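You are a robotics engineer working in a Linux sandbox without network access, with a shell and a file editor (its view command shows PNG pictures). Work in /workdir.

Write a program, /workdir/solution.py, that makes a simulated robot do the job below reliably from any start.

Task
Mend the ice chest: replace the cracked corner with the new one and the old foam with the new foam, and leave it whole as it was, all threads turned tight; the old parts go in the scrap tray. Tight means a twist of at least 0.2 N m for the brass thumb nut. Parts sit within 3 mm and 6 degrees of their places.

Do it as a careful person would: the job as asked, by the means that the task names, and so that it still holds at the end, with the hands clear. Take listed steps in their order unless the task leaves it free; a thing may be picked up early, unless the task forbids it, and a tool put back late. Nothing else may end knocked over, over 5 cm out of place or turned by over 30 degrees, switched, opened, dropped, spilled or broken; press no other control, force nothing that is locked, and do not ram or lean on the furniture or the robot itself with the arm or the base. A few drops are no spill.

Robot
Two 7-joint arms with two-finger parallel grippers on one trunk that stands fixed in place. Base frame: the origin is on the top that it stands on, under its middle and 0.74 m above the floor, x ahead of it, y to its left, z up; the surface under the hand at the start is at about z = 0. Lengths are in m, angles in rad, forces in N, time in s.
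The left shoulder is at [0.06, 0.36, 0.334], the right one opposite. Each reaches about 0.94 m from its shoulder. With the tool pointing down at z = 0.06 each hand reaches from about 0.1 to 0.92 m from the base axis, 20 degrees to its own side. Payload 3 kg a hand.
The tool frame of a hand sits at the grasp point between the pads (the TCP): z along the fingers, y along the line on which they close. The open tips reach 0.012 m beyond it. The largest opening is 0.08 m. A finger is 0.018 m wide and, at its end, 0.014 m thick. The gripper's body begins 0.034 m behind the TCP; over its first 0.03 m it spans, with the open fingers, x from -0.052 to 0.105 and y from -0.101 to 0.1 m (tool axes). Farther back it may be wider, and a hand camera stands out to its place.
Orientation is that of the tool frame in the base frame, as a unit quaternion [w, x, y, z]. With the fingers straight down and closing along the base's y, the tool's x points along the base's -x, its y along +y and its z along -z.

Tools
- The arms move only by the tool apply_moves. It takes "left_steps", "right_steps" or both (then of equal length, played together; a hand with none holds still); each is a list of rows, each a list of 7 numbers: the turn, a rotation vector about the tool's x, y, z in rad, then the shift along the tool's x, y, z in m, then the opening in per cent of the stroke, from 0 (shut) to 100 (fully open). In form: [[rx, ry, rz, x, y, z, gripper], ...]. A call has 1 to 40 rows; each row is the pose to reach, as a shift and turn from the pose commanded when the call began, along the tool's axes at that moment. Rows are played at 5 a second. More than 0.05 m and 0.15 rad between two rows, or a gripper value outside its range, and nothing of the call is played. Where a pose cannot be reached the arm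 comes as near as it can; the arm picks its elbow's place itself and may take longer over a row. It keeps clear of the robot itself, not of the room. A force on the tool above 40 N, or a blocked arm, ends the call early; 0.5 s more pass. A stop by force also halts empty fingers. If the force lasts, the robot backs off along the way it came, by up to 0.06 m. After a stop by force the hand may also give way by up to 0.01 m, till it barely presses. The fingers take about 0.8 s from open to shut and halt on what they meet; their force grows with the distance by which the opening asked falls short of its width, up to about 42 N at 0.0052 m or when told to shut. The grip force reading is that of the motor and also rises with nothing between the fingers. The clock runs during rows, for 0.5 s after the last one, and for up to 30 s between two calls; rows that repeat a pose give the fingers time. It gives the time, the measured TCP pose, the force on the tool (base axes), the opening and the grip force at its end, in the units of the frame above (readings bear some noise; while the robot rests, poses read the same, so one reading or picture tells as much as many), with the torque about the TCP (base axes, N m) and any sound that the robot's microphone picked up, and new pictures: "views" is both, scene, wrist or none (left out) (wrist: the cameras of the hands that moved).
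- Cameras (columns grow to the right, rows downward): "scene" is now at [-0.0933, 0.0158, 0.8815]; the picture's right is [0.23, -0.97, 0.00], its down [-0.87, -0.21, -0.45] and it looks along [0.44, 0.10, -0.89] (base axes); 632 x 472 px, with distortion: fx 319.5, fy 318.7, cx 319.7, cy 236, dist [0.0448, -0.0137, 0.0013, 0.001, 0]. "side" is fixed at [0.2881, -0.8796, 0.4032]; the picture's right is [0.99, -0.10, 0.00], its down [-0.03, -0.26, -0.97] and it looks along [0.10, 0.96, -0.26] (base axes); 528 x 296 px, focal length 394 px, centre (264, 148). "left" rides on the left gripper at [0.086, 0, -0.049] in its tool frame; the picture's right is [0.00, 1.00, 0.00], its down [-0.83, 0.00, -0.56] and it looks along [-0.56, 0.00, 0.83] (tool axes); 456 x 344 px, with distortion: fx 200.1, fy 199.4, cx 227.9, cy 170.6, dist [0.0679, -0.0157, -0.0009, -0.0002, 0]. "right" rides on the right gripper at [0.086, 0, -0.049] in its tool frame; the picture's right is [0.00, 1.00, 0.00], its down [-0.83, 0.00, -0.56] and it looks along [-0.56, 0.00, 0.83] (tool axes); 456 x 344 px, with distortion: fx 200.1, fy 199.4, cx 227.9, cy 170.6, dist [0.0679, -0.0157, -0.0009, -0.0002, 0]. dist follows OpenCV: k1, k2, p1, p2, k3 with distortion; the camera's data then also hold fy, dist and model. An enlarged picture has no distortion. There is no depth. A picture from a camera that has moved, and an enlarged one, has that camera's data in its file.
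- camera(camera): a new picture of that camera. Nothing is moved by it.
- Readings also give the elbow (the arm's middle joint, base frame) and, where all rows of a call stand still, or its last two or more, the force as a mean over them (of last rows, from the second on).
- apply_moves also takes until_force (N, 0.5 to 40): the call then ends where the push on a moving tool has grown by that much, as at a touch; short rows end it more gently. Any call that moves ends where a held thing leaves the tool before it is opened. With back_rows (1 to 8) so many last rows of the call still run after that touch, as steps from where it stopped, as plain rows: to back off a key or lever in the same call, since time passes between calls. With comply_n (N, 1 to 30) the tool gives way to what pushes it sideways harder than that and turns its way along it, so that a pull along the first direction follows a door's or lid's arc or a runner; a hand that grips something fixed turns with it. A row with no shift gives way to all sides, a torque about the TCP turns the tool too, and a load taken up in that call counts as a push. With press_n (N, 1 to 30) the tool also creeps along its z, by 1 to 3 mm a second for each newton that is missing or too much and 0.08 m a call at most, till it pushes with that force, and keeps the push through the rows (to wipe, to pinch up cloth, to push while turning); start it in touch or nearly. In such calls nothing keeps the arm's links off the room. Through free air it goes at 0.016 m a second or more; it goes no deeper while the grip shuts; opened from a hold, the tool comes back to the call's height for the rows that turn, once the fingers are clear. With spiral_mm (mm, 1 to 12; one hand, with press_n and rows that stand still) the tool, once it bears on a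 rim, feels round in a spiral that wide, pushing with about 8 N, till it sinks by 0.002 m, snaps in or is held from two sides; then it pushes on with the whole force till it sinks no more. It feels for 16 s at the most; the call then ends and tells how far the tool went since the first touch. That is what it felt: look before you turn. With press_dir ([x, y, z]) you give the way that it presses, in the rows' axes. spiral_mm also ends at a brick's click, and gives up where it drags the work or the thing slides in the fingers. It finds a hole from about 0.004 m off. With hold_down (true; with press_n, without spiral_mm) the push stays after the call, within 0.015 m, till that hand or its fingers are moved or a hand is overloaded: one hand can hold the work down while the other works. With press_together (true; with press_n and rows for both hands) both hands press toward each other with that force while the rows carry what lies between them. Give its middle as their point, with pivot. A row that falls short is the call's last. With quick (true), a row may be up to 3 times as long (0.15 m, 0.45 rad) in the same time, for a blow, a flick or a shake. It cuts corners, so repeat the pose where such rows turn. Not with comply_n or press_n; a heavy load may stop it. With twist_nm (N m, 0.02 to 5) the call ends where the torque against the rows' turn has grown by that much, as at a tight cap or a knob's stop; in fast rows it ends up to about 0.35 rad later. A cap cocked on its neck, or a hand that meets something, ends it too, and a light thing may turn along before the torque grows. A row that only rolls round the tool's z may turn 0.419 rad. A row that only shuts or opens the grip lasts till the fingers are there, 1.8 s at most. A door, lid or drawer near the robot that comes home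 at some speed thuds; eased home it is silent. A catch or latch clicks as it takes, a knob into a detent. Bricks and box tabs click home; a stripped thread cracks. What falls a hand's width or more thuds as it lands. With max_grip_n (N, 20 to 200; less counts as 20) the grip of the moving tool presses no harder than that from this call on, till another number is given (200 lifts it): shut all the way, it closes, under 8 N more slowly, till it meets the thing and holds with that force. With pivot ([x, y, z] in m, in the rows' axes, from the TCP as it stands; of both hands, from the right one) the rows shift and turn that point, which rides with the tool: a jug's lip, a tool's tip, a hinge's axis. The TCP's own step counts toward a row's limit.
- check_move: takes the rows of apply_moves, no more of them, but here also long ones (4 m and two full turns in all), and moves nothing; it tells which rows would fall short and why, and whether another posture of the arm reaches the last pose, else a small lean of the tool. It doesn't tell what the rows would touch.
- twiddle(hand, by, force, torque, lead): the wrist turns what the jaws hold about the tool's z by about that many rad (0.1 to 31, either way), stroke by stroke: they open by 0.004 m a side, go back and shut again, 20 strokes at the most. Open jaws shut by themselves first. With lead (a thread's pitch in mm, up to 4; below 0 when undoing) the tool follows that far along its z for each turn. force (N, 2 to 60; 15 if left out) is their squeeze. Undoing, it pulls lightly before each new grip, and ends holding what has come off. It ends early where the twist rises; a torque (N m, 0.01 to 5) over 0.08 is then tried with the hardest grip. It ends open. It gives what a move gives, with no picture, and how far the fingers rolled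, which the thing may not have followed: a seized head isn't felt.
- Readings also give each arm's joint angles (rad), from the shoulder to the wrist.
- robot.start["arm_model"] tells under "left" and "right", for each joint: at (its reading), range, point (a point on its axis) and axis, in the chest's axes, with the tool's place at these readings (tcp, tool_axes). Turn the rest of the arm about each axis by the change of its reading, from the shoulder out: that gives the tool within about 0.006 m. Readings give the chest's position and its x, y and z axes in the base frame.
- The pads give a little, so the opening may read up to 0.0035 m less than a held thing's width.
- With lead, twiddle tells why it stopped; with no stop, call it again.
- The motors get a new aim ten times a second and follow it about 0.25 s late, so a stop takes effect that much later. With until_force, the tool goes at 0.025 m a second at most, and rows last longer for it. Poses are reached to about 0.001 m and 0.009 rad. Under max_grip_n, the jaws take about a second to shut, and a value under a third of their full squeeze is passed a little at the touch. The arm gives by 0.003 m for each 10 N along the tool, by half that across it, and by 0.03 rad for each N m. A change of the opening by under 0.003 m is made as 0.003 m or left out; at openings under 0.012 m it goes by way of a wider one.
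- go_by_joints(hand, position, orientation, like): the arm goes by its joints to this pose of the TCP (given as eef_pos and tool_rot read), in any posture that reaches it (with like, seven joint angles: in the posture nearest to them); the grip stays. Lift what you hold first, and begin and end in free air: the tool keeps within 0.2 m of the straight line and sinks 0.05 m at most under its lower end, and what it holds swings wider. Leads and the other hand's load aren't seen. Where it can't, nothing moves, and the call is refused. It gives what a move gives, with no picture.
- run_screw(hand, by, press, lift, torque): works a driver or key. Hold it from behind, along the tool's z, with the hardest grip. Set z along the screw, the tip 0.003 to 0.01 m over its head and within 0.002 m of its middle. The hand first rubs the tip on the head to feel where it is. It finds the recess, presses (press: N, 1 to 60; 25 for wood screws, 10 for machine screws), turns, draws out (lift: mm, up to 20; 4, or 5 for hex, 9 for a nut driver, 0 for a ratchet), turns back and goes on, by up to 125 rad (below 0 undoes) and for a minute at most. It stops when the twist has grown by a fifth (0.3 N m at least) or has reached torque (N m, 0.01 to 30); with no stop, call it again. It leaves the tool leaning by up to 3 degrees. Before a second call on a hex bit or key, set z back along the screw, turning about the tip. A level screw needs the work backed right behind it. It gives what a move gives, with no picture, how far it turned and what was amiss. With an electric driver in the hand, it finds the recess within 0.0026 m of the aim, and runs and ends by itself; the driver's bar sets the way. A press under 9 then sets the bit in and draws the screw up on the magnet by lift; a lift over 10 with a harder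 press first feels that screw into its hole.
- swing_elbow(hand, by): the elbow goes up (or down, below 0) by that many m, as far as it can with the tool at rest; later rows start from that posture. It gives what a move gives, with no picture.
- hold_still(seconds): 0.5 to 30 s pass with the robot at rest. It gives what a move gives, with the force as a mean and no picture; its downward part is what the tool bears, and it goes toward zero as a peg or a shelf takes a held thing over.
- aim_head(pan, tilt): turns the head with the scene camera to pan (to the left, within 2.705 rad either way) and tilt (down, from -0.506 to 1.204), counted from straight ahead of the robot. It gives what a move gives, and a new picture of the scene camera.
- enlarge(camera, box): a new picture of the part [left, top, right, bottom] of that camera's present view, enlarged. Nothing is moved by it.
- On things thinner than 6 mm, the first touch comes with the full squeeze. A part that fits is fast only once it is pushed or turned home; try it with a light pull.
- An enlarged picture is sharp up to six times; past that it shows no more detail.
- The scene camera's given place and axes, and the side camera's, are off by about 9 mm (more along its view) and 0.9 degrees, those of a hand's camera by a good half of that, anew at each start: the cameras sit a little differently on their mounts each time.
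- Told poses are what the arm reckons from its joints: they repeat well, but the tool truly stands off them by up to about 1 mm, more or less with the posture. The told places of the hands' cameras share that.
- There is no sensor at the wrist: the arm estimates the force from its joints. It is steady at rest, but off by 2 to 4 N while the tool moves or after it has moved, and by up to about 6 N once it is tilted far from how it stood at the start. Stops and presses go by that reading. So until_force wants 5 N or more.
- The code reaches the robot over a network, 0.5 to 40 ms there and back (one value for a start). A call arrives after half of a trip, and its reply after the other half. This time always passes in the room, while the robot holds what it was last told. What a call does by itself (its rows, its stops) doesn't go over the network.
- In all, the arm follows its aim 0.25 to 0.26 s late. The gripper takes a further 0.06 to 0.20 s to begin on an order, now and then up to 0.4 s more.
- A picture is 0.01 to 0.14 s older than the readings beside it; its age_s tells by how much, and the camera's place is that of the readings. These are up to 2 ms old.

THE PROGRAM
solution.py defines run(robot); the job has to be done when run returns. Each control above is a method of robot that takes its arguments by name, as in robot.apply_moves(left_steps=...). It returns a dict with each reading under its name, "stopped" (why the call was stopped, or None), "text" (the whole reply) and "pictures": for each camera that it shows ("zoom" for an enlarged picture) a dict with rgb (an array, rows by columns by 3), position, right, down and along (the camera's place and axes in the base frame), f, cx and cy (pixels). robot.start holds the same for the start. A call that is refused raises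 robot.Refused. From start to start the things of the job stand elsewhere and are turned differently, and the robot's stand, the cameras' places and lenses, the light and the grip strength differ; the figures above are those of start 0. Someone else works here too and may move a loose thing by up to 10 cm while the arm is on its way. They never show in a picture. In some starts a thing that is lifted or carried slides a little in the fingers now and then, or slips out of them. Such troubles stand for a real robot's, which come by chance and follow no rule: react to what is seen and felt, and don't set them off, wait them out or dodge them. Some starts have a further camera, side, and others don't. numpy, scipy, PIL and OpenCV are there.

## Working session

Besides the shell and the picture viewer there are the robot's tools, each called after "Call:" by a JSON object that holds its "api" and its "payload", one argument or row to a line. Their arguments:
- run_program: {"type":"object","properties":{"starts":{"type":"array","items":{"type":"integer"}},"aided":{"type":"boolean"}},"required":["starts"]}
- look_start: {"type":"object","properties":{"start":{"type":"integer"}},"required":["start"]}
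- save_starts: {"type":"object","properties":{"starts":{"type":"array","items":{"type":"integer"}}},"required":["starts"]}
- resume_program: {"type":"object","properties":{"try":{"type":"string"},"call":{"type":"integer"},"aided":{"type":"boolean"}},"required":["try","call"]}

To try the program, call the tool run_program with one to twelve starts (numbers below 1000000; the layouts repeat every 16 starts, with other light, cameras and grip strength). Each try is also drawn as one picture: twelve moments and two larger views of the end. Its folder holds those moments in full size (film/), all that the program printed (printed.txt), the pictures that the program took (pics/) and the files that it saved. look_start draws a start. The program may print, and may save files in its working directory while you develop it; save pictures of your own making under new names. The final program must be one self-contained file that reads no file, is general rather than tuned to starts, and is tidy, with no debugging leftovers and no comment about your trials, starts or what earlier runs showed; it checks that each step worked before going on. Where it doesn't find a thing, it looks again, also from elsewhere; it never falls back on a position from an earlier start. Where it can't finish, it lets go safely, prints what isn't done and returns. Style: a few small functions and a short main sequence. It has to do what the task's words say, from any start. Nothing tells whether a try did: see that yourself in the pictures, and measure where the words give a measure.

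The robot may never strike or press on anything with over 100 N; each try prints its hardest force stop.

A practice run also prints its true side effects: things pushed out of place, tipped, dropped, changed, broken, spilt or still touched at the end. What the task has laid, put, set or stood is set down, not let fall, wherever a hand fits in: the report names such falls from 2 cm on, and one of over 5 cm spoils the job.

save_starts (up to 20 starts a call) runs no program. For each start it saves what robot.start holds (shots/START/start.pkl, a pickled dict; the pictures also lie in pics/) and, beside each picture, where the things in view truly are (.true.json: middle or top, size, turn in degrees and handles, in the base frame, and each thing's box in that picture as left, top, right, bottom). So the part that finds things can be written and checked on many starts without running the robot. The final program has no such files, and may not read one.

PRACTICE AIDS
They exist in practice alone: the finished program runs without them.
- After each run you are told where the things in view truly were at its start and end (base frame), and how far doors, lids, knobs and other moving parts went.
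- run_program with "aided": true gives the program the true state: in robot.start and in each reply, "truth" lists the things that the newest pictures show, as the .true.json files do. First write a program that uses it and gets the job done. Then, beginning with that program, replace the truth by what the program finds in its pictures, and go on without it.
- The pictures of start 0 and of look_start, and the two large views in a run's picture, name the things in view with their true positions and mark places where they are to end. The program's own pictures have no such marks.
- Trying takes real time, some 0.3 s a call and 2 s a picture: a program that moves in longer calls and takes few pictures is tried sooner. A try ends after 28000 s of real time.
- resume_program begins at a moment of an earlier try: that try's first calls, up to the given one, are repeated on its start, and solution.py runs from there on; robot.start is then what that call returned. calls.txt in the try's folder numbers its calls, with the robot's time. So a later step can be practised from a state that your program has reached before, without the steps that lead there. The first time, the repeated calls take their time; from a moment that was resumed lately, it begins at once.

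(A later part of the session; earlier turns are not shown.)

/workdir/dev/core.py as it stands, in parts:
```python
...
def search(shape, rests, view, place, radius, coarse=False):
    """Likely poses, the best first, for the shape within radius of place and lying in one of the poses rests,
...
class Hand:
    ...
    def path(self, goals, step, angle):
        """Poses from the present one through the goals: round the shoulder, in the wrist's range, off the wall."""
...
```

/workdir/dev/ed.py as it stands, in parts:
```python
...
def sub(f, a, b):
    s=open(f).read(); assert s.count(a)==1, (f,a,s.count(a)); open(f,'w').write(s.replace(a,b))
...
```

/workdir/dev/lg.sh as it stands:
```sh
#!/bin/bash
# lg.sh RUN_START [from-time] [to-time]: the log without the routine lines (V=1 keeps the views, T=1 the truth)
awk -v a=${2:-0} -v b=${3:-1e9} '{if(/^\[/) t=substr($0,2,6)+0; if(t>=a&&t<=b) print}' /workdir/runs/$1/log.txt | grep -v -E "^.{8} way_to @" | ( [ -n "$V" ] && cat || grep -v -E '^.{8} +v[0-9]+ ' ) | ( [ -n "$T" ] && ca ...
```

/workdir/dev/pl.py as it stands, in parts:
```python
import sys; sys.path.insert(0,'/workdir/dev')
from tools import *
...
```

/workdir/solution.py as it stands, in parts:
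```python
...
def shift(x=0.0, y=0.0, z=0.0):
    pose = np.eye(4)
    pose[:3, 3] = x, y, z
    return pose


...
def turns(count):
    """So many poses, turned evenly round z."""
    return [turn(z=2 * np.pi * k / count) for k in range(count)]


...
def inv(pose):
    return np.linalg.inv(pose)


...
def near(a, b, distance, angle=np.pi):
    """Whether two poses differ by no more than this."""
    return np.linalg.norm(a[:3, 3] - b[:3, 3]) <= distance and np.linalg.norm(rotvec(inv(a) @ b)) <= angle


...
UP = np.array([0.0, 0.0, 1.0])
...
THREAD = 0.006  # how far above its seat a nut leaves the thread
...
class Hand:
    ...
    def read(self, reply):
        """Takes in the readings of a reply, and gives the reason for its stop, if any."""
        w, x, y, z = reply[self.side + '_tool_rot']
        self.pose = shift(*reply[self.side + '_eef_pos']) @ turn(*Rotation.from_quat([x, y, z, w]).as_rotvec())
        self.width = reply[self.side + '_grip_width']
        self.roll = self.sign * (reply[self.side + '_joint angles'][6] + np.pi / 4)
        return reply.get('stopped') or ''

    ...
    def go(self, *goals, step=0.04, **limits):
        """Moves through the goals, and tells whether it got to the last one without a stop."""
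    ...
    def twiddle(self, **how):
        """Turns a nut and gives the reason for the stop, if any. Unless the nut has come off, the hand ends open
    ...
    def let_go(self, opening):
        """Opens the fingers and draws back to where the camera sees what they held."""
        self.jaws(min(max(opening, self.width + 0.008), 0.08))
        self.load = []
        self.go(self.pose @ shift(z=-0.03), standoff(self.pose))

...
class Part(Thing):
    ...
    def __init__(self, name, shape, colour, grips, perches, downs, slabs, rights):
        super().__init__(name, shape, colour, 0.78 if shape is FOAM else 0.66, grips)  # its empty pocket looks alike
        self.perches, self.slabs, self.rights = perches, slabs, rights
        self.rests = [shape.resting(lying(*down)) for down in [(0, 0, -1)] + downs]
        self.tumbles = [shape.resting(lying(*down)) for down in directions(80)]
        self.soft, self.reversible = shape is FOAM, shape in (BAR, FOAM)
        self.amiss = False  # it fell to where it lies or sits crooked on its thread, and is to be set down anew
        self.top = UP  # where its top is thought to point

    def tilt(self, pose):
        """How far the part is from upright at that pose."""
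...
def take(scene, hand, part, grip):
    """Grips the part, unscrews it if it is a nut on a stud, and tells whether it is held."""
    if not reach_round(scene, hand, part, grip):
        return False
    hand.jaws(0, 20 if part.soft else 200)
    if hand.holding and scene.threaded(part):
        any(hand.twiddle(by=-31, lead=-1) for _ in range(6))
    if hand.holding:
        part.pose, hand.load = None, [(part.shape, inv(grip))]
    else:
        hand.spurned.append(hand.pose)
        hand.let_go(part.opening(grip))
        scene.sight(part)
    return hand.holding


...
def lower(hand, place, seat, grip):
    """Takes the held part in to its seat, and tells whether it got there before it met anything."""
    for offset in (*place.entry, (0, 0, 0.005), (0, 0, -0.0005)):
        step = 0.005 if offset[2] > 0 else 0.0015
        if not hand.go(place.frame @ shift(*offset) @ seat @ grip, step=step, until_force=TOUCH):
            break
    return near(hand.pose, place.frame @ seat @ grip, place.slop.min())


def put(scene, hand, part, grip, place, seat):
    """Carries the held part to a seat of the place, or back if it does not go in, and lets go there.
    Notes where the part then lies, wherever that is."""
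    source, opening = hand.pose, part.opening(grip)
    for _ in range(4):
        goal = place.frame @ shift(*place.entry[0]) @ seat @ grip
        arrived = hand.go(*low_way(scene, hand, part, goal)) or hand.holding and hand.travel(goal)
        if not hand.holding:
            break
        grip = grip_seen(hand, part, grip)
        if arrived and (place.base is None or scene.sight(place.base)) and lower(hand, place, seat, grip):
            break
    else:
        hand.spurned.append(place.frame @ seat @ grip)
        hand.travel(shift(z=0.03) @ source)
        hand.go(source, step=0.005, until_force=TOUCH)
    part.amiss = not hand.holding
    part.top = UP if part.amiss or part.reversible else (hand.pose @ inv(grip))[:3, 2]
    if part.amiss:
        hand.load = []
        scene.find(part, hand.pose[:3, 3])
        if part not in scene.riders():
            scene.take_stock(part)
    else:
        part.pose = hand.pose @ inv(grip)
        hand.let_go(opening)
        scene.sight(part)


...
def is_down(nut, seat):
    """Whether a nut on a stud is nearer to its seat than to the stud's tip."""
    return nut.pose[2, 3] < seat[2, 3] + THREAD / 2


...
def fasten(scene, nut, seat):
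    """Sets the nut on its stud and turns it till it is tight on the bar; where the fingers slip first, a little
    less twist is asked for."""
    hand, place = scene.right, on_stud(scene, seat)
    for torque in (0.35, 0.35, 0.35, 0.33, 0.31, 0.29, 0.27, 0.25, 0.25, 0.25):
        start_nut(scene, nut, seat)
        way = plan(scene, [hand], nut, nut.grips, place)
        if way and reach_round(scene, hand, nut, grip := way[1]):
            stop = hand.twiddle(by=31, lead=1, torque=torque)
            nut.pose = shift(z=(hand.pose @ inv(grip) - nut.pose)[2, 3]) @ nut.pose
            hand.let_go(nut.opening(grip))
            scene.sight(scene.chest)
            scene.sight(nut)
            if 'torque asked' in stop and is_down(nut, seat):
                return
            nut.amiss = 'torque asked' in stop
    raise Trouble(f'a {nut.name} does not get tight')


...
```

```bash
cd /workdir; cat src/d_hand.py
```

```text
# ---------------------------------------------------------------- the robot

TRAVEL = 0.25  # height of the TCP at which the hand passes over everything
TOUCH = 12  # force that ends a move toward something, in N


def around(place, half):
    """The corners of a cube round a place."""
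    return np.asarray(place) + half * np.array(list(itertools.product((-1, 1), repeat=3)))


def enlarged(robot, camera, lens, pose, points):
    """A picture from the camera at that pose, enlarged to the box round the points."""
    local = carry(inv(pose), points)
    rays = local[:, :2] / np.maximum(local[:, 2:], 0.02)
    bulge = 1 + lens.get('dist', [0])[0] * np.minimum((rays ** 2).sum(1, keepdims=True), 1.5)
    pixels = (lens['cx'], lens['cy']) + lens['f'] * rays * bulge
    size = np.array(lens['rgb'].shape[1::-1])
    low = np.clip(pixels.min(0), 0, size - 40)
    box = [int(edge) for edge in (*low, *np.clip(pixels.max(0), low + 40, size))]
    return robot.enlarge(camera=camera, box=box)['pictures']['zoom']


def high(pose, height=TRAVEL):
    """The pose, raised to the height for travelling."""
    return shift(z=max(height - pose[2, 3], 0)) @ pose


def off_wall(poses):
    """How far the hand keeps from the wall at these tool poses."""
    return WALL - (poses[..., 0, :3] @ BULK.T).max(-1) - poses[..., 0, 3]


def standoff(pose):
    """The pose from which the hand looks at what it will grip, or has gripped, at that pose."""
    return shift(z=0.04) @ pose @ shift(z=-0.03)


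class Head:
    """The scene camera, aimed at the bench."""

    def __init__(self, robot):
        self.robot, self.correction = robot, np.eye(4)
        self.lens = robot.aim_head(pan=0.05, tilt=1.17)['pictures']['scene']

    def look(self, points, blockers):
        picture = enlarged(self.robot, 'scene', self.lens, camera_pose(self.lens) @ self.correction, points)
        return View(picture, self.correction, blockers)


class Hand:
    """One arm with its gripper and its camera."""

    def __init__(self, robot, side):
        self.robot, self.side, self.sign = robot, side, 1 if side == 'left' else -1
        self.read(robot.start)
        self.shoulder = np.array(robot.start['arm_model'][side]['point'][0][:2])
        self.opening = min(self.width, 0.08)
        self.lens = robot.start['pictures'][side]
        self.mount = inv(self.pose) @ camera_pose(self.lens)
        self.correction, self.calibrated = np.eye(4), False
        self.load = []  # the shape of what it holds, with its pose in the tool frame
        self.spurned = []  # tool poses that it has failed to get to, or to grip at

    def read(self, reply):
        """Takes in the readings of a reply, and gives the reason for its stop, if any."""
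        w, x, y, z = reply[self.side + '_tool_rot']
        self.pose = shift(*reply[self.side + '_eef_pos']) @ turn(*Rotation.from_quat([x, y, z, w]).as_rotvec())
        self.width = reply[self.side + '_grip_width']
        self.roll = self.sign * (reply[self.side + '_joint angles'][6] + np.pi / 4)
        return reply.get('stopped') or ''

    def polar(self, pose):
        """A tool pose as distance and bearing from the shoulder, height, and the wrist's roll off its middle."""
        x, y = (pose[..., :2, 3] - self.shoulder).T
        roll, least = heading(pose @ DOWN) - np.arctan2(y, x) + self.sign * np.pi / 4, self.roll / 7 - np.pi
        return np.array([np.hypot(x, y), np.arctan2(y, x), pose[..., 2, 3], (roll - least) % (2 * np.pi) + least])

    def upright(self, reach, bearing, height, roll):
        """The tool pose, fingers down, that has these polar values."""
        x, y = self.shoulder + reach * np.array([np.cos(bearing), np.sin(bearing)])
        return shift(x, y, height) @ turn(z=bearing + roll - self.sign * np.pi / 4) @ DOWN

    def over(self, place, height, roll):
        """The upright tool pose over a place, or as near to it as the arm comes with ease."""
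        reach, bearing, _, _ = self.polar(shift(*place) @ DOWN)
        return self.upright(np.clip(reach, 0.34, 0.72), bearing, height, roll)

    def strain(self, poses):
        """How awkward the tool poses are for this arm; infinite where one is plainly out of reach."""
        tilt, roll, wrist = lean(poses @ DOWN), self.polar(poses)[3], self.polar(poses @ shift(z=-0.21))[0]
        lowest = (poses[..., 2, :3] @ PALM.corners.T).min(-1) + poses[..., 2, 3]
        reached = (tilt < 1.1) & (abs(roll) < 2.7) & (wrist > 0.27) & (wrist < 0.8)
        free = (lowest > 0) & (off_wall(poses) > 0.035)
        return np.where(reached & free, 2 * tilt + 2 * np.maximum(tilt - 0.5, 0) + (roll / 2.6) ** 4, np.inf)

    def path(self, goals, step, angle):
        """Poses from the present one through the goals: round the shoulder, in the wrist's range, off the wall."""
        poses = [self.pose]
        for goal in goals:
            a, b = self.polar(poses[-1]), self.polar(goal)
            lean_a, lean_b = (rotvec(inv(self.upright(*p)) @ pose) for p, pose in ((a, poses[-1]), (b, goal)))
            span = np.linalg.norm((b - a)[:3] * (1, max(a[0], b[0]), 1))
            swing = abs(b[1] + b[3] - a[1] - a[3]) + np.linalg.norm(lean_b - lean_a)
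            count = int(max(span / step, swing / angle)) + 1
            poses += [self.upright(*(a + (b - a) * s)) @ turn(*(lean_a + (lean_b - lean_a) * s))
                      for s in np.arange(1, count + 1) / count]
        return [shift(min(off_wall(pose) - 0.008, 0)) @ pose for pose in poses[1:]]

    def rows(self, poses):
        """The poses as rows from the present one, with turns that run on past half a circle."""
        rows = [[0.0] * 7]
        for pose in poses:
            step = inv(self.pose) @ pose
            short = rotvec(step)
            long = short * (1 - 2 * np.pi / max(np.linalg.norm(short), 1e-6))
            swing = min(short, long, key=lambda vector: np.linalg.norm(vector - rows[-1][:3]))
            rows.append([*swing.tolist(), *step[:3, 3].tolist(), self.opening / 0.0008])
        return {self.side + '_steps': rows[1:]}

    def reaches(self, *goals):
        try:
            return 'fall short' not in self.robot.check_move(**self.rows(self.path(goals, 0.2, 0.6)))['text']
        except self.robot.Refused:
            return False

    def go(self, *goals, step=0.04, **limits):
        """Moves through the goals, and tells whether it got to the last one without a stop."""
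        poses = self.path(goals, step, 0.11)
        poses.append(poses[-1])
        for batch in (poses[first:first + 20] for first in range(0, len(poses), 20)):
            stop = self.read(self.robot.apply_moves(**self.rows(batch), **limits))
            if stop or not near(self.pose, batch[-1], 0.006, 0.035):
                return False
        return True

    def travel(self, goal):
        """Goes up, across and down to the goal, or straight to one that is near by."""
        if near(self.pose, goal, 0.06, 0.2):
            return self.go(goal)
        return self.go(high(self.pose), high(goal), goal)

    def swing(self, bearing):
        """Takes the arm high and round its shoulder to that bearing, with the elbow upright."""
        self.go(high(self.pose), high(self.pose, 0.36))
        now = self.polar(self.pose)[1]
        for angle in np.linspace(now, bearing, int(abs(bearing - now) / 1.2) + 2):
            pose = self.upright(0.52 if abs(angle) > 2 else 0.4, angle, 0.45, 0)
            with contextlib.suppress(self.robot.Refused):
                self.read(self.robot.go_by_joints(
                    hand=self.side, position=pose[:3, 3].tolist(),
                    orientation=np.roll(Rotation.from_matrix(pose[:3, :3]).as_quat(), 1).tolist(),
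                    like=[float(-self.sign * angle), -0.3, 0, 2.2, 0, 1.2, -0.8]))

    def go_home(self):
        """Takes the arm to the posture from which it gets everywhere best, and tells whether it was elsewhere."""
        away = not near(self.pose, self.upright(0.4, -0.8 * self.sign, 0.45, 0), 0.02, 0.2)
        if away:
            self.swing(-0.8 * self.sign)
        return away

    @property
    def stowed(self):
        return abs(self.polar(self.pose)[1]) > 2.2

    @property
    def holding(self):
        return self.opening == 0 and self.width > 0.0015

    def jaws(self, opening, force=200):
        self.opening = opening
        self.read(self.robot.apply_moves(**self.rows([self.pose] * 3), max_grip_n=force))

    def twiddle(self, **how):
        """Turns a nut and gives the reason for the stop, if any. Unless the nut has come off, the hand ends open
        and rolled as it began."""
        start, stop = self.pose, self.read(self.robot.twiddle(hand=self.side, force=40, **how))
        self.opening = 0 if 'come off' in stop else max(self.width, 0.036)
        if self.opening:
            self.go(shift(*(self.pose - start)[:3, 3]) @ start)
        return stop

    def let_go(self, opening):
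        """Opens the fingers and draws back to where the camera sees what they held."""
        self.jaws(min(max(opening, self.width + 0.008), 0.08))
        self.load = []
        self.go(self.pose @ shift(z=-0.03), standoff(self.pose))

    def fingers(self, opening):
        return [(FINGER, half @ shift(y=opening / 2)) for half in turns(2)] + self.load

    def clears(self, pose, opening, solids, margin=0.0):
        """Whether the hand at that pose, with its load, keeps that far from the (shape, pose) pairs."""
        x, y, _ = carry(inv(pose), [*self.shoulder, pose[2, 3]])
        limbs = self.fingers(opening) + [(PALM, np.eye(4)), (WRIST, turn(z=np.arctan2(y, x)))]
        return not any(limb.meets(shape, inv(pose @ offset) @ where, margin)
                       for shape, where in solids for limb, offset in limbs)

    def in_the_way(self, pose):
        """What hides things from its camera, of the hand at that pose."""
        return [(shape, pose @ offset) for shape, offset in self.fingers(self.width)]

    def would_see(self, pose, points, blockers):
        """The share of the points that its camera would show, with the hand at that pose."""
        view = View(self.lens, blockers=blockers + self.in_the_way(pose))
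        view.pose = pose @ self.mount
        return view.shows(points).mean()

    def look(self, points, blockers):
        picture = enlarged(self.robot, self.side, self.lens, self.pose @ self.mount, points)
        self.pose = camera_pose(picture) @ inv(self.mount)
        return View(picture, self.correction, blockers + self.in_the_way(self.pose))
```

```bash
cd /workdir; sed -n 268,520p src/e_job.py
```

```text
            if on_bench and self.level((x, y), 0.015) >= level and wide.shows(np.array([[x, y, z]]))[0]:
                yield np.array([x, y, level])

    def edge_leads(self, thing, camera, hint):
        """Places round the hint, on the same surface, where edges like the thing's show."""
        view, cell = self.view_of(thing, camera, hint, 0.11), max(thing.shape.size.max() / 70, 0.0014)
        for pose in scan(self.model(thing), spun(thing.rests, 47, hint[2]), view, hint, 0.11, cell):
            x, y, _ = carry(pose, thing.shape.middle)
            if self.level((x, y), 0.015) >= hint[2]:
                yield np.array([x, y, hint[2]])

    def follow(self, thing, views, place, radius, rests, coarse=False):
        """The best match for the thing within the radius of a place, lying as in one of the rests."""
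        guesses = [pose for view in views for pose in search(self.model(thing), rests, view, place, radius, coarse)[:2]]
        return self.match(thing, guesses, views)

    def matches(self, thing, camera, hint):
        """Matches for the thing in what a camera sees from where it is: at rest, then for a part lying anyhow."""
        radius, looks = 0.015 + thing.shape.size.max() / 4, []
        sources = [(self.edge_leads, 4)] * (hint is not None) + [(self.colour_leads, 8)]
        for leads, count in sources:
            fresh = (place for place in leads(thing, camera, hint)
                     if all(np.linalg.norm(place - other) > 0.015 for _, _, other in looks))
            for place in itertools.islice(fresh, count):
                views = [self.view_of(thing, camera, place + (0, 0, thing.shape.size[2] / 2), radius)]
                match = self.follow(thing, views, place, radius, spun(thing.rests, 47, place[2]))
                looks.append((match[0], views, place))
                yield match
        for merit, views, place in sorted(looks, key=lambda look: -look[0])[:2]:
            if isinstance(thing, Part) and merit > 0.12:
                yield self.follow(thing, views, place, radius, spun(thing.tumbles, 23, place[2]), coarse=True)

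    def spot(self, thing, camera, hint=None):
        """Searches for the thing with a camera, from where that is."""
        return self.note(thing, likeliest(self.matches(thing, camera, hint), thing.sure)[1])

    def peers(self, thing, place):
        """Takes the working hand's camera over a place, from one side after another, and gives the hand each time."""
        hand, points = self.bring_out(self.hand), around(place + (0, 0, 0.02), 0.02)
        poses = {roll: hand.over(place, 0.31, roll) @ shift(x=0.03) for roll in np.linspace(-2.4, 2.4, 9)}
        merits = {roll: hand.would_see(pose, points, self.others(thing)) - abs(roll - hand.roll) / 100
                  for roll, pose in poses.items()}
        while merits and max(merits.values()) > 0.1:
            roll = max(merits, key=merits.get)
            del merits[roll]
            if hand.reaches(high(hand.pose), poses[roll]) and hand.travel(poses[roll]):
                yield hand
                merits = {other: merit + min(abs(other - roll), 2) / 6 for other, merit in merits.items()}

    def examine(self, part):
        """Looks at a part that was spotted from two more sides, and tells whether it is truly there."""
        rough, middle, level = part.pose, part.middle, DECK * (part.middle[2] > 0.12)
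        views = [self.view_of(part, hand, middle, 0.025) for hand in itertools.islice(self.peers(part, middle), 2)]
        alike = [shift(-middle[0], -middle[1], up) @ rough for up in (-0.008, 0, 0.008)]

        def matches():
            yield self.match(part, [rough], views)
            yield self.follow(part, views, middle, 0.025, alike, coarse=True)
            yield self.follow(part, views, middle, 0.025, spun(part.rests, 47, level))
            yield self.follow(part, views, middle, 0.025, spun(part.tumbles, 23, level), coarse=True)

        part.pose = None
        return bool(views) and self.note(part, likeliest(matches(), part.sure - 0.06)[1])

    def outlooks(self, thing, last):
        """Cameras and hints for a search: round the last place, then with the head, then all over the bench."""
        places = [np.array([x, y, 0]) for x in (0.14, 0.33, 0.52, 0.65) for y in (-0.3, -0.1, 0.1, 0.3, 0.48)]
        if last is not None:
            places.sort(key=lambda place: np.linalg.norm(place - last))
            if isinstance(thing, Part):
                yield self.hand, last
            yield from ((hand, last) for hand in itertools.islice(self.peers(thing, last), 2))
        self.stow(self.left, self.right)
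        yield self.head, None
        yield from ((hand, place) for place in places for hand in itertools.islice(self.peers(thing, place), 1))

    def find(self, thing, last=None):
        """Searches for a thing; a part that was lost over the chest may have moved with it."""
        is_part = isinstance(thing, Part)
        if last is not None:
            last = np.array([last[0], last[1], self.level(last) * is_part])
        if is_part:
            thing.pose, before = None, self.chest.pose
            if last is not None and last[2] == DECK:
                self.sight(self.chest)
                last = carry(self.chest.pose @ inv(before), last)
        for camera, hint in self.outlooks(thing, last):
            if (any(self.confirm(thing, camera, self.chest.pose @ perch) for perch in thing.perches)
                    or self.spot(thing, camera, hint) and (not is_part or self.examine(thing))):
                return
        raise Trouble(f'the {thing.name} cannot be found')

    def sight(self, thing):
        """Brings a thing's pose up to date, and tells whether the working hand saw it where it should be."""
        if self.confirm(thing, self.hand, thing.pose):
            return True
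        self.find(thing, thing.middle)
        return False

    def take_stock(self, fallen):
        """Looks whether the things on the bench are still where they were before a part fell among them."""
        for thing in (self.tray, self.stand, self.new_foam, self.new_corner):
            if thing is not fallen and thing.pose is not None and thing not in self.riders():
                self.stow(self.left, self.right)
                if not self.confirm(thing, self.head, thing.pose):
                    self.bring_out(self.right)
                    with contextlib.suppress(Trouble):
                        self.find(thing, thing.middle)

    def calibrate(self, hand):
        """Finds how the hand's camera sits on its mount, and where the chest is, from views all round."""
        shape, views, seen = self.model(self.chest), [], []
        for roll, ahead, aside, height in ((-1.8, 0, 0, 0.34), (-1.8, 0, 0.05, TRAVEL), (0, 0, -0.06, TRAVEL),
                                           (1.8, 0.04, 0, TRAVEL)):
            middle = (self.chest.pose @ BAR_SEAT)[:3, 3]
            pose = hand.over(carry(hand.over(middle, height, roll), (ahead, aside, 0)), height, roll)
            if hand.reaches(high(hand.pose), pose) and hand.travel(pose):
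                view = hand.look(around(middle, 0.07 if views else 0.12), self.others(self.chest))
                found = chest_seen(shape, self.chest.pose, view, 0.04 if views else 0.11)
                if found is not None:
                    views.append(view), seen.append(found)
                    self.note(self.chest, view.levelled(found, shape.middle))
                elif not views:
                    return
        pose = hand_eye(shape, self.chest.pose, views, seen) if len(views) > 2 else None
        if self.note(self.chest, pose):
            hand.correction, hand.calibrated = inv(views[0].told) @ views[0].pose, True

    def stow(self, *hands):
        for hand in hands:
            if not hand.stowed:
                hand.swing(2.8 * hand.sign)

    def bring_out(self, hand):
        """Makes this the working hand, with the other out of its way."""
        self.stow(self.left if hand is self.right else self.right)
        if hand.stowed:
            hand.go_home()
        self.hand = hand
        return hand

    def survey(self):
        """Finds everything with the head, then the chest exactly with the right hand."""
        loose = [self.tray, self.stand, self.new_foam, self.new_corner]
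        for _ in range(3):
            self.find(self.chest)
            for thing in loose:
                self.spot(thing, self.head)
            rough = self.chest.pose
            self.calibrate(self.bring_out(self.right))
            if self.right.calibrated:
                break
        else:
            raise Trouble('the ice chest cannot be made out from near by')
        error, eye = shift(*(self.chest.pose - rough)[:3, 3]), camera_pose(self.head.lens)
        if not near(error, np.eye(4), 0.035):
            error = np.eye(4)
        self.head.correction = inv(eye) @ error @ eye
        for thing in loose:
            if thing.pose is not None:
                thing.pose = error @ thing.pose
        for thing in loose:
            if thing.pose is None and thing is not self.stand:
                self.find(thing)
        self.backdrop = [(LEAFLET, shift(y=self.tray.pose[1, 3]))]


# ---------------------------------------------------------------- planning

CHANCE = np.random.default_rng(0)


def hand_fits(scene, hand, part, pose, grip):
    """Whether the hand has room round the part at that pose, on its way in, and to close on the part alone."""
    solids, opening = [(BENCH, np.eye(4))] + scene.solids(part), part.opening(grip)
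    return (all(hand.clears(pose @ grip @ shift(z=back), opening, solids + [(part.shape, pose)]) for back in (0, -0.03))
            and hand.clears(pose @ grip, opening - 0.014, solids))


def seat_costs(scene, part, place):
    """What speaks against each of the place's seats: its own drawback, a long way, and parts that lie there."""
    goals = place.frame @ place.seats
    costs = place.drawbacks + np.linalg.norm((goals - part.pose)[:, :3, 3], axis=1)
    parts = [(shape, pose) for shape, pose in scene.others(part) if shape in (NUT, BAR, FOAM, CORNER)]
    if place.base is not None:
        costs += [20 * any(part.shape.meets(shape, inv(goal) @ pose, 0.008) for shape, pose in parts) for goal in goals]
    return costs


def ways(scene, hand, part, grips, place, spurned):
    """The costs, grips and seats with which the hand has room to get the part to the place, the easiest first."""
    goals, extra = place.frame @ place.seats, seat_costs(scene, part, place)
    strains = hand.strain(part.pose @ np.reshape(grips, (-1, 4, 4)))
    options = [(grip, strain + 30 * part.opening(grip) + hand.strain(goals @ grip) + extra)
               for grip, strain in zip(grips, strains) if strain < np.inf]
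    options.sort(key=lambda option: option[1].min())

    def fresh(pose):
        return not any(near(pose, other, 0.03, 0.4) for other in spurned)

    takes = list(itertools.islice(((grip, costs) for grip, costs in options if costs.min() < np.inf
                                   and fresh(part.pose @ grip) and hand_fits(scene, hand, part, part.pose, grip)), 40))
    costs = np.array([costs for _, costs in takes])
    for index in np.argsort(costs, axis=None)[:min(np.isfinite(costs).sum(), 4000)]:
        grip, k = takes[index // len(goals)][0], index % len(goals)
        if fresh(part.pose @ grip) and fresh(goals[k] @ grip) and hand_fits(scene, hand, part, goals[k], grip):
            yield costs.flat[index], grip, place.seats[k]


def reachable(hand, source, target=None):
    """Whether the arm gets to the source, and on to the target, from where it is or else from its home."""
    route = [high(standoff(source)), standoff(source), source @ shift(z=-0.03), source]
    route += [] if target is None else [high(source), high(target), target]
    return hand.reaches(high(hand.pose), *route) or hand.go_home() and hand.reaches(*route)


def plan(scene, hands, part, grips, place):
    """The easiest of the hands, grips and seats that get the part to the place, or None."""
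    options = []
    for hand in hands:
        spurned = list(hand.spurned)
        found = ways(scene, hand, part, grips, place, spurned)
        options += [(first[0] + 2 * (hand is not scene.right), hand, itertools.chain([first], found), spurned)
                    for first in itertools.islice(found, 1)]
    for _, hand, found, spurned in sorted(options, key=lambda option: option[0]):
        scene.bring_out(hand)
        for _, grip, seat in itertools.islice(found, 20):
            source, target = part.pose @ grip, place.frame @ seat @ grip
            if reachable(hand, source, target):
                return hand, grip, seat
            spurned.append(target if reachable(hand, source) else source)
    return None


def can_right(scene, part, pose):
    """Whether a hand has room to grip the part at that pose while leaning toward its top, as it must to right it."""
    grips = part.grips[(lean(pose @ part.grips @ DOWN) < 0.6) & (part.tilt(part.grips @ DOWN) < np.pi / 2 - 0.42)]
    return any(hand.strain(pose @ grip) < np.inf and hand_fits(scene, hand, part, pose, grip)
               for hand in (scene.right, scene.left) for grip in grips)


def room_at(points, solids):
    """How much room the hands have to work at the points, up to as much as they need."""
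    berths = {BODY: 0.05, TRUNK: 0.05, ARM_FOOT: 0.17}
    gaps = [shape.gap(carry(inv(pose), points)) - berths.get(shape, 0) for shape, pose in solids]
    return np.min(gaps, axis=0).clip(None, 0.1)


def open_spots(scene, part):
    """Some spots on the bench, picked by chance so that a second go differs, and what speaks for each: room round it,
    and that both hands reach it."""
    spots = np.column_stack([CHANCE.uniform((0.13, -0.28), (0.54, 0.45), (600, 2)), np.zeros(600)])
    room = room_at(spots, scene.solids(part))
```

```bash
cd /workdir; dev/lg.sh 020_start1007 0 1025 | grep -v "check " | awk '/new foam from/{f=1} f' | cut -c1-200 | head -50; echo ------; dev/lg.sh 020_start1009 0 3000 | grep -v "check " | awk '/new corner from/{f=1} /clamp bar from/{if(f)exit} f' | cut -c1-200 | head -50
```

```text
[ 790.0] move ==== new foam from (119.9,-138.9,0.0) y29.6 l0.0
[ 790.0] plan -> none 
[ 813.9] plan -> none 
[ 813.9] plan -> left loose RELAY src (123.3,-145.0,54.0) y-60.4 l0.0 roll 1.2 dst (409.4,187.1,54.0) y-50.2 l0.0 seat (405.0,192.4,0.0) y39.8 l0.0 
[ 834.0] calibrate -> left True [-2.0876 2.6691 9.5673] [ 0.2612 -0.0482 -0.3781] chest (157.2,99.3,0.0) y-89.5 l0.0 cpu4
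[ 845.5] take -> True width 0.0197 at (123.9,-143.8,54.9) y-61.0 l0.3 
[ 845.5] low_way -> 28 poses, top 0.243 
[ 853.4] grip_seen -> width 0.0197 slid [ 1.9 -0.3 -0.7] turn [-0. -2.8 -0.2] 
[ 857.7] lower -> True off [ 0.5731 -0.1421 2.1656] 
[ 860.9] put -> None (405.8,191.4,0.8) y39.6 l0.1 
[ 882.4] plan -> right src (405.7,191.4,52.3) y129.6 l0.1 roll 0.5 dst (92.7,-11.7,167.5) y-179.5 l0.0 seat (110.5,-65.5,116.0) y180.0 l0.0 
[ 892.9] take -> True width 0.0202 at (407.1,190.4,53.3) y129.0 l0.2 
[ 892.9] low_way -> 26 poses, top 0.236 
[ 900.1] grip_seen -> width 0.0197 slid [ 0.4 -0.3 0.1] turn [ 0. -6.4 -0.1] 
[ 907.8] #247 apply_moves STOP row 5: FORCE [0.0909, -0.0109, 0.1709] [1.2, 0.9, 1.7] elbow [0.021, -0.3681, 0.6579] [1.15, -0.307, 0.405, 2.873, 0.01, 0.553, -1.614]
[ 907.8] lower -> False off [0.0127 0.3285 3.4665] 
[ 907.8] low_way -> 5 poses, top 0.225 
[ 909.8] grip_seen -> width 0.0197 slid [ 0.2 -0.2 -0.1] turn [-0. -1.2 -0.1] 
[ 917.2] #255 apply_moves STOP row 6: FORCE [0.0903, -0.0111, 0.1709] [0.7, 1.3, 1.6] elbow [0.0188, -0.3691, 0.6581] [1.14, -0.312, 0.422, 2.878, -0.014, 0.548, -1.587]
[ 917.2] lower -> False off [-0.1175 0.1142 3.6284] 
[ 917.2] low_way -> 5 poses, top 0.225 
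[ 919.1] grip_seen -> width 0.0197 slid [-0.1 -0.1 -0.2] turn [ 0.1 -0.4 -0.1] 
[ 926.4] lower -> False off [-0.7541 0.0497 3.7765] 
[ 926.4] low_way -> 5 poses, top 0.225 
[ 928.4] grip_seen -> width 0.0197 slid [-0. -0.1 -0. ] turn [ 0.1 0.1 -0. ] 
[ 936.0] #271 apply_moves STOP row 6: FORCE [0.0905, -0.0114, 0.1711] [0.9, 0.2, 1.6] elbow [0.0191, -0.3691, 0.6579] [1.145, -0.311, 0.417, 2.875, -0.016, 0.555, -1.587]
[ 936.0] lower -> False off [-0.3145 -0.1039 3.9756] 
[ 945.0] put -> None (406.3,191.7,0.1) y38.6 l0.2 
[ 970.7] plan -> left src (406.3,191.9,51.6) y-51.4 l0.2 roll 0.3 dst (94.0,-11.2,167.5) y-179.6 l0.0 seat (110.5,-65.5,116.0) y0.0 l0.0 
[ 979.5] take -> True width 0.0216 at (405.8,192.0,51.7) y-51.2 l0.4 
[ 979.5] low_way -> 24 poses, top 0.251 
[ 986.3] grip_seen -> width 0.0199 slid [ 1.6 -0.1 -1. ] turn [-0.2 -2.9 0.1] 
[ 993.5] lower -> True off [-0.0684 0.3643 2.1025] 
[ 996.8] put -> None (93.0,-12.2,116.7) y-90.0 l0.5 | chest: (111.0,-65.3,116.7) y-0.7 l0.5 
[ 996.8] slide_chest -> asked [-0. -0. -0.] went [0. 0. 0.] 
[ 996.8] move ==== new corner from (352.0,-32.9,32.6) y165.7 l22.3
[1021.1] plan -> right src (355.7,-39.1,50.2) y75.7 l22.3 roll -0.3 dst (92.7,-11.7,171.0) y-179.3 l0.0 seat (110.5,-65.5,152.0) y0.0 l0.0 
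------
[ 661.0] move ==== new corner from (186.7,-244.3,28.2) y98.7 l22.6
[ 685.0] plan -> left src (189.6,-250.6,52.0) y-167.1 l20.7 roll -0.8 dst (212.2,-7.0,175.3) y30.1 l30.0 seat (110.5,-65.5,152.0) y0.0 l0.0 
[ 704.4] calibrate -> left True [ 4.7742 1.4514 11.4011] [ 0.1683 -0.1141 0.6104] chest (221.1,126.7,0.0) y-60.1 l0.0 cpu5
[ 719.9] take -> True width 0.049 at (193.2,-252.4,48.9) y-167.2 l20.8 
[ 719.9] low_way -> 37 poses, top 0.242 
[ 729.4] grip_seen -> width 0.049 slid [-0.3 1.1 -1.3] turn [-0. -2.6 0.7] 
[ 737.4] lower -> False off [ 1.1376 -1.0775 3.0637] 
[ 737.4] low_way -> 5 poses, top 0.241 
[ 740.3] grip_seen -> width 0.049 slid [-0.3 -0. -0. ] turn [-0. -0.3 0.2] 
[ 748.1] lower -> False off [ 0.389 -0.6036 2.4788] 
[ 748.1] low_way -> 5 poses, top 0.244 
[ 750.1] grip_seen -> width 0.049 slid [-0.6 -0.1 0. ] turn [ 0.2 -1. 0.2] 
[ 757.9] lower -> False off [ 0.6263 -0.1644 2.9952] 
[ 757.9] low_way -> 5 poses, top 0.241 
[ 759.9] grip_seen -> width 0.049 slid [-0.3 -0.1 0.5] turn [0.1 0.4 0.3] 
[ 768.0] lower -> True off [ 0.6922 -0.2036 2.107 ] 
[ 771.4] put -> None (220.0,4.0,153.6) y-59.1 l0.3 | chest: (111.4,-65.9,153.6) y1.3 l0.3 cpu5
[ 771.4] slide_chest -> asked [-0. -0. -0.] went [0. 0. 0.] 
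```

```bash
cd /workdir/runs; cat ../dev/debug.py | head -150; ls | sed 's/_start.*//' | uniq -c
```

```text
# ================================================================ DEV ONLY
import pickle, time, traceback, os, base64, collections
from PIL import Image
np.set_printoptions(precision=4, suppress=True, linewidth=200)
_log = None; _n = [0]; _t = [0.0]; _calls = [0]; _truth = {}; _step = [0]
def P(*a):
    global _log
    if _log is None: _log = open('log.txt', 'w')
    print(f'[{_t[0]:6.1f}]', *a, file=_log, flush=True)
def fmt(T):
    return 'None' if T is None else f"({T[0,3]*1000:.1f},{T[1,3]*1000:.1f},{T[2,3]*1000:.1f}) y{np.degrees(heading(T)):.1f} l{np.degrees(lean(T)):.1f}"
def _overlay(view, shape, pose, text):
    im = view.rgb.copy()
    for u, v in view.pixels(carry(pose, shape.outline(pose, view)[0])): cv2.circle(im, (int(round(u)), int(round(v))), 0, (255, 0, 0), -1)
    cv2.putText(im, text, (4, 14), 0, 0.45, (0, 255, 255), 1); return im
_names = {id(v): k for k, v in list(globals().items()) if isinstance(v, Shape)}
_credit = credit
def credit(shape, pose, view, colour):
    c = _credit(shape, pose, view, colour); share, length = support(shape, pose, view)
    if getattr(view, 'best', -1) < c - 0.005:
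        if not hasattr(view, 'best'): _n[0] += 1; view.n = _n[0]
        view.best = c; name = _names.get(id(shape), 'WHOLE'); tint = 0
        if length:
            px = sample(view.shade, view.pixels(carry(pose, 0.85 * shape.outline(pose, view)[0] + 0.15 * shape.middle))[None])
            tint = likeness(px, colour).mean()
        P(f'   v{view.n} {name} cr {c:.2f} sh {share:.2f} len {length:.3f} tint {tint:.2f} {fmt(pose)}')
        Image.fromarray(_overlay(view, shape, pose, f'v{view.n} {name} {c:.2f} t={_t[0]:.0f}')).save(f'v{view.n:03d}.jpg', quality=88)
        pickle.dump(dict(rgb=view.rgb, f=view.f, centre=view.centre, pose=view.pose, told=view.told, fit=pose, shape=name, colour=colour,
                         blockers=[(_names.get(id(s)), p) for s, p in view.blockers]), open(f'v{view.n:03d}.pkl', 'wb'))
    return c
def _trace(owner, name, before=None, after=None):
    f = getattr(owner, name) if owner else globals()[name]
    def g(*a, **k):
        if before: P(name, before(*a, **k))
        t0 = time.process_time(); r = f(*a, **k); dt = time.process_time() - t0
        if after: P(name, '->', after(r, *a, **k), f'cpu{dt:.0f}' * (dt > 4))
        return r
    if owner: setattr(owner, name, g)
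    else: globals()[name] = g
def _things(s): return [s.chest, s.tray, s.stand, *s.parts]
def _dump(s):
    st = dict(step=_step[0], poses=[t.pose for t in _things(s)], furniture=s.backdrop[-1][1], hand=s.hand.side,
              head=(s.head.correction, {k: (v.shape if k == 'rgb' else v) for k, v in s.head.lens.items()}),
              hands=[dict(shoulder=h.shoulder, opening=h.opening, mount=h.mount, correction=h.correction, calibrated=h.calibrated,
                          lens={k: (v.shape if k == 'rgb' else v) for k, v in h.lens.items()}) for h in (s.left, s.right)])
    pickle.dump(st, open(f'state{_calls[0]:04d}.pkl', 'wb')); return f'@{_calls[0]}'
def _inchest(s, p): return 'None' if p.pose is None else fmt(p.pose) + (' | chest: ' + fmt(inv(s.chest.pose) @ p.pose)) * int(p.pose[2, 3] > 0.1)
_trace(None, 'move', lambda s, p, *a: f'==== {p.name} from {_inchest(s, p)}')
_trace(None, 'fasten', None, lambda r, s, p, *a: f'==== {_inchest(s, p)}')
_trace(None, 'way_to', lambda s, p, pl: _dump(s))
_trace(None, 'plan', None, lambda r, s, hs, p, gs, pl: 'none' if r is None else f'{r[0].side}{" loose" * (gs is not p.grips)}{" RELAY" * (pl.base is None)} src {fmt(p.pose @ r[1] @ DOWN)} roll {r[0].polar(p.pose @ r[1])[3]:.1f} dst {fmt(pl.frame @ r[2] @ r[1] @ DOWN)} seat {fmt(r[2])}')
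_trace(None, 'take', None, lambda r, s, h, p, g: f'{r} width {h.width} at {fmt(h.pose @ DOWN)}')
_trace(None, 'low_way', None, lambda r, s, h, p, g: f'{len(r)} poses, top {max(x[2, 3] for x in r):.3f}')
_trace(None, 'lower', None, lambda r, h, pl, seat, g: f'{r} off {(inv(pl.frame) @ h.pose @ inv(g) - seat)[:3, 3] * 1000}')
_trace(None, 'put', None, lambda r, s, h, p, *a: f'{r} {_inchest(s, p)}')
_trace(None, 'grip_seen', None, lambda r, h, p, g: f'width {h.width} ' + ('UNSEEN' if r is g else f'slid {np.round((carry(inv(r), p.shape.middle) - carry(inv(g), p.shape.middle)) * 1000, 1)} turn {np.round(np.degrees(rotvec(inv(r) @ g)), 1)}'))
_trace(Scene, 'find', lambda s, t, last=None: f'!!!! {t.name} {last}')
_trace(Scene, 'spot', None, lambda r, s, t, c, *a: f'{r} {t.name} {getattr(c, "side", "head")} {fmt(t.pose)}')
_trace(Scene, 'examine', None, lambda r, s, p: f'{r} {p.name} {fmt(p.pose)}')
_trace(Scene, 'take_stock', lambda s, p: '', lambda r, s, p: 'done')
_trace(None, 'slide_chest', None, lambda r, s, o: f'asked {o * 1000} went {r * 1000}')
_reach_round = reach_round
def reach_round(s, h, p, g):
    planned, n = p.pose, len(h.spurned); r = _reach_round(s, h, p, g)
    if not r: P('reach_round failed:', 'blocked' if len(h.spurned) > n else 'moved' if not near(p.pose, planned, 0.015, 0.3) else 'no room', fmt(planned), '->', fmt(p.pose))
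    return r
_trace(Scene, 'calibrate', None, lambda r, s, h: f'{h.side} {h.calibrated} {h.correction[:3,3] * 1000} {np.degrees(rotvec(h.correction))} chest {fmt(s.chest.pose)}')
class _Spy:
    def __init__(self, robot): self._r = robot
    def __getattr__(self, name):
        f = getattr(self._r, name)
        if not callable(f) or name == 'Refused': return f
        def g(**k):
            _calls[0] += 1
            try: r = f(**k)
            except self._r.Refused as e: P(f'   #{_calls[0]} REFUSED', name, str(e)[:200]); raise
            _t[0] = r.get('t', _t[0]) or _t[0]
            side = k.get('hand') or ('left' if 'left_steps' in k else 'right')
            for x in r.get('truth') or []:
                key = (x['name'], *x.get('centre', ()), x.get('yaw'), x.get('tilt'))
                if key not in _truth: _truth[key] = 1; P('   truth', *key)
            odd = [l for l in r['text'].split('\n') if 'short' in l or 'sound' in l]
            if name == 'check_move':
                if 'fall short' in r['text']: P('   check', r['text'][:170])
            elif name == 'twiddle': P(f'   #{_calls[0]} twiddle {k["by"]}', r['stopped'], *[r.get(a) for a in ('fingers rolled', 'strokes')], *[r[f'{side}_{a}'] for a in ('eef_pos', 'torque', 'grip_width')], odd, {a: r[a] for a in r if not a.startswith(('left', 'right', 'chest', 'head')) and a not in ('text', 't', 'pictures', 'stopped', 'truth', 'fingers rolled', 'strokes')})
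            elif r.get('stopped') or odd:
                P(f'   #{_calls[0]}', name, 'STOP ' + r['stopped'] if r.get('stopped') else '', r.get(side + '_eef_pos'), r.get(side + '_wrist_force'), odd, 'elbow', r.get(side + '_elbow'), r.get(side + '_joint angles'))
            return r
        return g
_steps = steps
def steps(scene):
    def numbered(k, f):
        def g(*a):
            _step[0] = k; return f(*a)
        return g
    return [(w, numbered(k, f), *a) for k, (w, f, *a) in enumerate(_steps(scene))][_state()['step'] if 'STATE' in globals() else 0:]
def _state(): return pickle.loads(base64.b64decode(STATE))
def _resume(robot):
    st = _state(); _calls[0] = FIRST_CALL
    def hand_init(self, robot, side):
        self.robot, self.side, self.sign, self.load, self.spurned = robot, side, 1 if side == 'left' else -1, [], []
        self.__dict__.update(st['hands'][side == 'right']); self.read(reading); self.lens['rgb'] = np.zeros(self.lens['rgb'], np.uint8)
    def head_init(self, robot): self.robot = robot; self.correction, self.lens = st['head']; self.lens['rgb'] = np.zeros(self.lens['rgb'], np.uint8)
    def survey(s):
        for t, p in zip(_things(s), st['poses']): t.pose = p
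        s.backdrop = [(LEAFLET, shift(y=st['furniture'][1, 3]))]; s.hand = getattr(s, st['hand'])
    reading = robot.start if 'left_eef_pos' in robot.start else robot.hold_still(seconds=0.5)
    Hand.__init__, Head.__init__, Scene.survey = hand_init, head_init, survey
_run = run
def run(robot):
    robot = _Spy(robot)
    try:
        if 'STATE' in globals(): _resume(robot)
        (globals().get('dev_run') or _run)(robot)
    except Exception: P(traceback.format_exc()); print(traceback.format_exc()[-400:])
    P('END')
      1 002
      1 003
      1 004
      2 005
     12 007
      6 008
      4 009
      4 010
      6 011
      1 012
     12 013
      1 014
     12 015
     12 016
     12 017
     12 018
     12 019
     12 020
```

```bash
cd /workdir/runs; python - <<'E'
import glob,re,os
rows=[]
for d in sorted(glob.glob('0[12]*_start*')):
    f=d+'/log.txt'
    if not os.path.exists(f):
        c=glob.glob(d+'/**/log.txt',recursive=True)
        if not c: continue
        f=c[0]
    part=hand=None; relay=False
    for l in open(f):
        m=re.search(r'move ==== (.*?) from',l)
        if m: part=m.group(1)
        m=re.search(r'plan -> (left|right)(.*)',l)
        if m: hand=m.group(1); relay='RELAY' in l
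        m=re.search(r'lower -> (True|False) off \[(.*?)\]',l)
        if m and not relay and part in('new foam','new corner','clamp bar'):
            rows.append((part,hand,m.group(1),[float(x) for x in m.group(2).split()],d))
import numpy as np
for part in ('new foam','new corner','clamp bar'):
    for hand in ('right','left'):
        z=np.array([r[3][2] for r in rows if r[0]==part and r[1]==hand])
        if len(z): print(part,hand,len(z),np.histogram(z,[-5,0,1,2,2.5,3,3.5,4,5,7,10,15,20,30,100])[0])
print([(r[0],r[1],r[3],r[4]) for r in rows if r[2]=='False'])
E
```

```text
new foam right 77 [ 3 30 30  5  5  1  3  0  0  0  0  0  0  0]
new foam left 4 [0 1 2 1 0 0 0 0 0 0 0 0 0 0]
new corner right 69 [ 2 44 14  1  0  0  0  0  0  0  0  4  3  1]
new corner left 14 [1 3 6 2 1 1 0 0 0 0 0 0 0 0]
clamp bar right 147 [43 81  9  4  2  1  1  1  1  0  0  4  0  0]
clamp bar left 1 [0 1 0 0 0 0 0 0 0 0 0 0 0 0]
[('new corner', 'right', [0.1965, 0.6811, 16.3006], '013_start179'), ('new corner', 'right', [-0.483, 0.9478, 16.5002], '013_start179'), ('new corner', 'right', [-0.0719, 0.7218, 16.6002], '013_start179'), ('new corner', 'right', [-0.236, 0.2402, 16.4002], '013_start179'), ('clamp bar', 'right', [-0.4036, 0.536, 16.8372], '017_start305'), ('clamp bar', 'right', [-0.4097, 0.2073, 16.8237], '017_start305'), ('clamp bar', 'right', [-0.2241, 0.1603, 16.9603], '017_start305'), ('clamp bar', 'right', [-0.585, -0.0841, 16.6328], '017_start305'), ('new foam', 'right', [-0.061, -0.01, 2.545], '018_start335'), ('new foam', 'right', [-0.7605, 0.9724, 2.9592], '019_start355'), ('new foam', 'right', [0.1979, 0.44, 2.7502], '019_start355'), ('new foam', 'right', [0.5196, 0.307, 2.5934], '019_start355'), ('new foam', 'right', [0.6085, 0.1234, 2.7391], '019_start355'), ('new corner', 'right',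 [3.3897, -2.5201, 27.2669], '019_start358'), ('new corner', 'right', [3.1483, -3.1126, 27.2514], '019_start358'), ('new corner', 'right', [2.7395, -2.6248, 32.4538], '019_start358'), ('new corner', 'right', [3.9056, -3.6326, 27.3645], '019_start358'), ('new foam', 'right', [0.0127, 0.3285, 3.4665], '020_start1007'), ('new foam', 'right', [-0.1175, 0.1142, 3.6284], '020_start1007'), ('new foam', 'right', [-0.7541, 0.0497, 3.7765], '020_start1007'), ('new foam', 'right', [-0.3145, -0.1039, 3.9756], '020_start1007'), ('new corner', 'left', [1.1376, -1.0775, 3.0637], '020_start1009'), ('new corner', 'left', [0.389, -0.6036, 2.4788], '020_start1009'), ('new corner', 'left', [0.6263, -0.1644, 2.9952], '020_start1009')]
```

```bash
cd /workdir; cat dev/ed.py; grep -n "def near" -A6 src/a_geometry.py; grep -n "THREAD" src/b_shapes.py; cat dev/mk.sh; cat dev/lg.sh
```

```text
A,B,C,D,E=[f'/workdir/src/{n}.py' for n in ('a_geometry','b_shapes','c_vision','d_hand','e_job')]
def sub(f, a, b):
    s=open(f).read(); assert s.count(a)==1, (f,a,s.count(a)); open(f,'w').write(s.replace(a,b))
def between(f,a,b,new):
    s=open(f).read(); i=s.index(a); j=s.index(b,i) if b else len(s); open(f,'w').write(s[:i]+new+s[j:])
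70:def near(a, b, distance, angle=np.pi):
71-    """Whether two poses differ by no more than this."""
72-    return np.linalg.norm(a[:3, 3] - b[:3, 3]) <= distance and np.linalg.norm(rotvec(inv(a) @ b)) <= angle
73-
74-
75-def lean(pose):
76-    """How far a pose's z stands off the vertical."""
13:THREAD = 0.006  # how far above its seat a nut leaves the thread
#!/bin/bash
# mk.sh [extra dev files]: build solution.py with the debug wrapper;  mk.sh final: the clean file
cd /workdir
cat src/a_* src/b_* src/c_* src/d_* src/e_* > dev/core.py
if [ "$1" = final ]; then cp dev/core.py solution.py; else cat dev/core.py dev/debug.py "$@" > solution.py; fi
python -c "import ast;ast.parse(open('solution.py').read())"
#!/bin/bash
# lg.sh RUN_START [from-time] [to-time]: the log without the routine lines (V=1 keeps the views, T=1 the truth)
awk -v a=${2:-0} -v b=${3:-1e9} '{if(/^\[/) t=substr($0,2,6)+0; if(t>=a&&t<=b) print}' /workdir/runs/$1/log.txt | grep -v -E "^.{8} way_to @" | ( [ -n "$V" ] && cat || grep -v -E '^.{8} +v[0-9]+ ' ) | ( [ -n "$T" ] && cat || grep -v -E '^.{8} +truth ' ) | sed -E "s/stopped in row/row/; s/; the commanded pose[^[]*/ /; s/right_//g; s/ \(right hand\)//; s/the force on the tool changed by as much as was asked/FORCE/; s/'//g; s/ \[\]//; s/ \{\}//; s/  +/ /g" | cut -c1-${W:-170}
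```

```bash
cd /workdir; mkdir -p /tmp/w; cat > /tmp/w/e45.py <<'E'
import sys; sys.path.insert(0,'/workdir/dev')
from ed import *
sub(D, '''        """Turns a nut and gives the reason for the stop, if any. Unless the nut has come off, the hand ends open
        and rolled as it began."""
        start, stop = self.pose, self.read(self.robot.twiddle(hand=self.side, force=40, **how))
''', '''        """Turns a nut; gives the reason for the stop, if any, and the number of turns. Unless the nut has come off,
        the hand ends open and rolled as it began."""
        start, reply = self.pose, self.robot.twiddle(hand=self.side, force=40, **how)
        stop = self.read(reply)
''')
sub(D, '''            self.go(shift(*(self.pose - start)[:3, 3]) @ start)
        return stop
''', '''            self.go(shift(*(self.pose - start)[:3, 3]) @ start)
        return stop, (reply.get('fingers rolled') or 0) / (2 * np.pi)
''')
sub(B, '''THREAD = 0.006  # how far above its seat a nut leaves the thread
''', '''THREAD = 0.006  # how far above its seat a nut leaves the thread
PITCH = 1  # of that thread, in mm
''')
sub(E, "any(hand.twiddle(by=-31, lead=-1) for _ in range(6))", "any(hand.twiddle(by=-31, lead=-PITCH)[0] for _ in range(6))")
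sub(E, '''        self.top = UP  # where its top is thought to point
''', '''        self.top = UP  # where its top is thought to point
        self.wound = 0  # how far it has been screwed on since it was set down
''')
sub(E, "    part.amiss = not hand.holding\n", "    part.amiss, part.wound = not hand.holding, 0\n")
sub(E, '''    """Whether a nut on a stud is nearer to its seat than to the stud's tip."""
    return nut.pose[2, 3] < seat[2, 3] + THREAD / 2
''', '''    """Whether a nut has been screwed down its stud, or is seen nearer to its seat than to the stud's tip."""
    return nut.wound > 0.8 * THREAD or nut.pose[2, 3] < seat[2, 3] + THREAD / 2
''')
sub(E, '''            stop = hand.twiddle(by=31, lead=1, torque=torque)
''', '''            stop, count = hand.twiddle(by=31, lead=PITCH, torque=torque)
            nut.wound += count * PITCH / 1000
''')
sub(D, '''TOUCH = 12  # force that ends a move toward something, in N
''', '''TOUCH = 12  # force that ends a move toward something, in N
SEATED = 0.005  # a held part that touches down this near to its seat is on it
''')
sub(E, "    return near(hand.pose, place.frame @ seat @ grip, place.slop.min())\n", "    return near(hand.pose, place.frame @ seat @ grip, max(place.slop.min(), SEATED))\n")
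sub(E, '''        part.pose = hand.pose @ inv(grip)
        hand.let_go(opening)
''', '''        held, seated = hand.pose @ inv(grip), place.frame @ seat
        part.pose = seated if near(held, seated, SEATED, 0.1) else held
        hand.let_go(opening)
''')
E
python /tmp/w/e45.py && dev/mk.sh final && awk 'length>120' solution.py | wc -l; wc -l solution.py; grep -n "fingers rolled" runs/020_start1007/calls.txt | head -3; grep -n "twiddle" runs/020_start1007/calls.txt | head -5; python -m pyflakes solution.py 2>/dev/null; grep -c "" dev/resume.sh; cat dev/resume.sh
```

```text
0
1528 solution.py
71:71 218.7 s twiddle
73:73 293.7 s twiddle
75:75 366.9 s twiddle
78:78 395.3 s twiddle
96:96 493.4 s twiddle
5
#!/bin/bash
# resume.sh RUN CALL [extra]: build solution.py that starts from the state saved at that call
cd /workdir
printf "STATE = '%s'\nFIRST_CALL = %d\n" "$(base64 -w0 runs/$1/state$(printf %04d $2).pkl)" $2 > /tmp/state.py
dev/mk.sh /tmp/state.py $3
```

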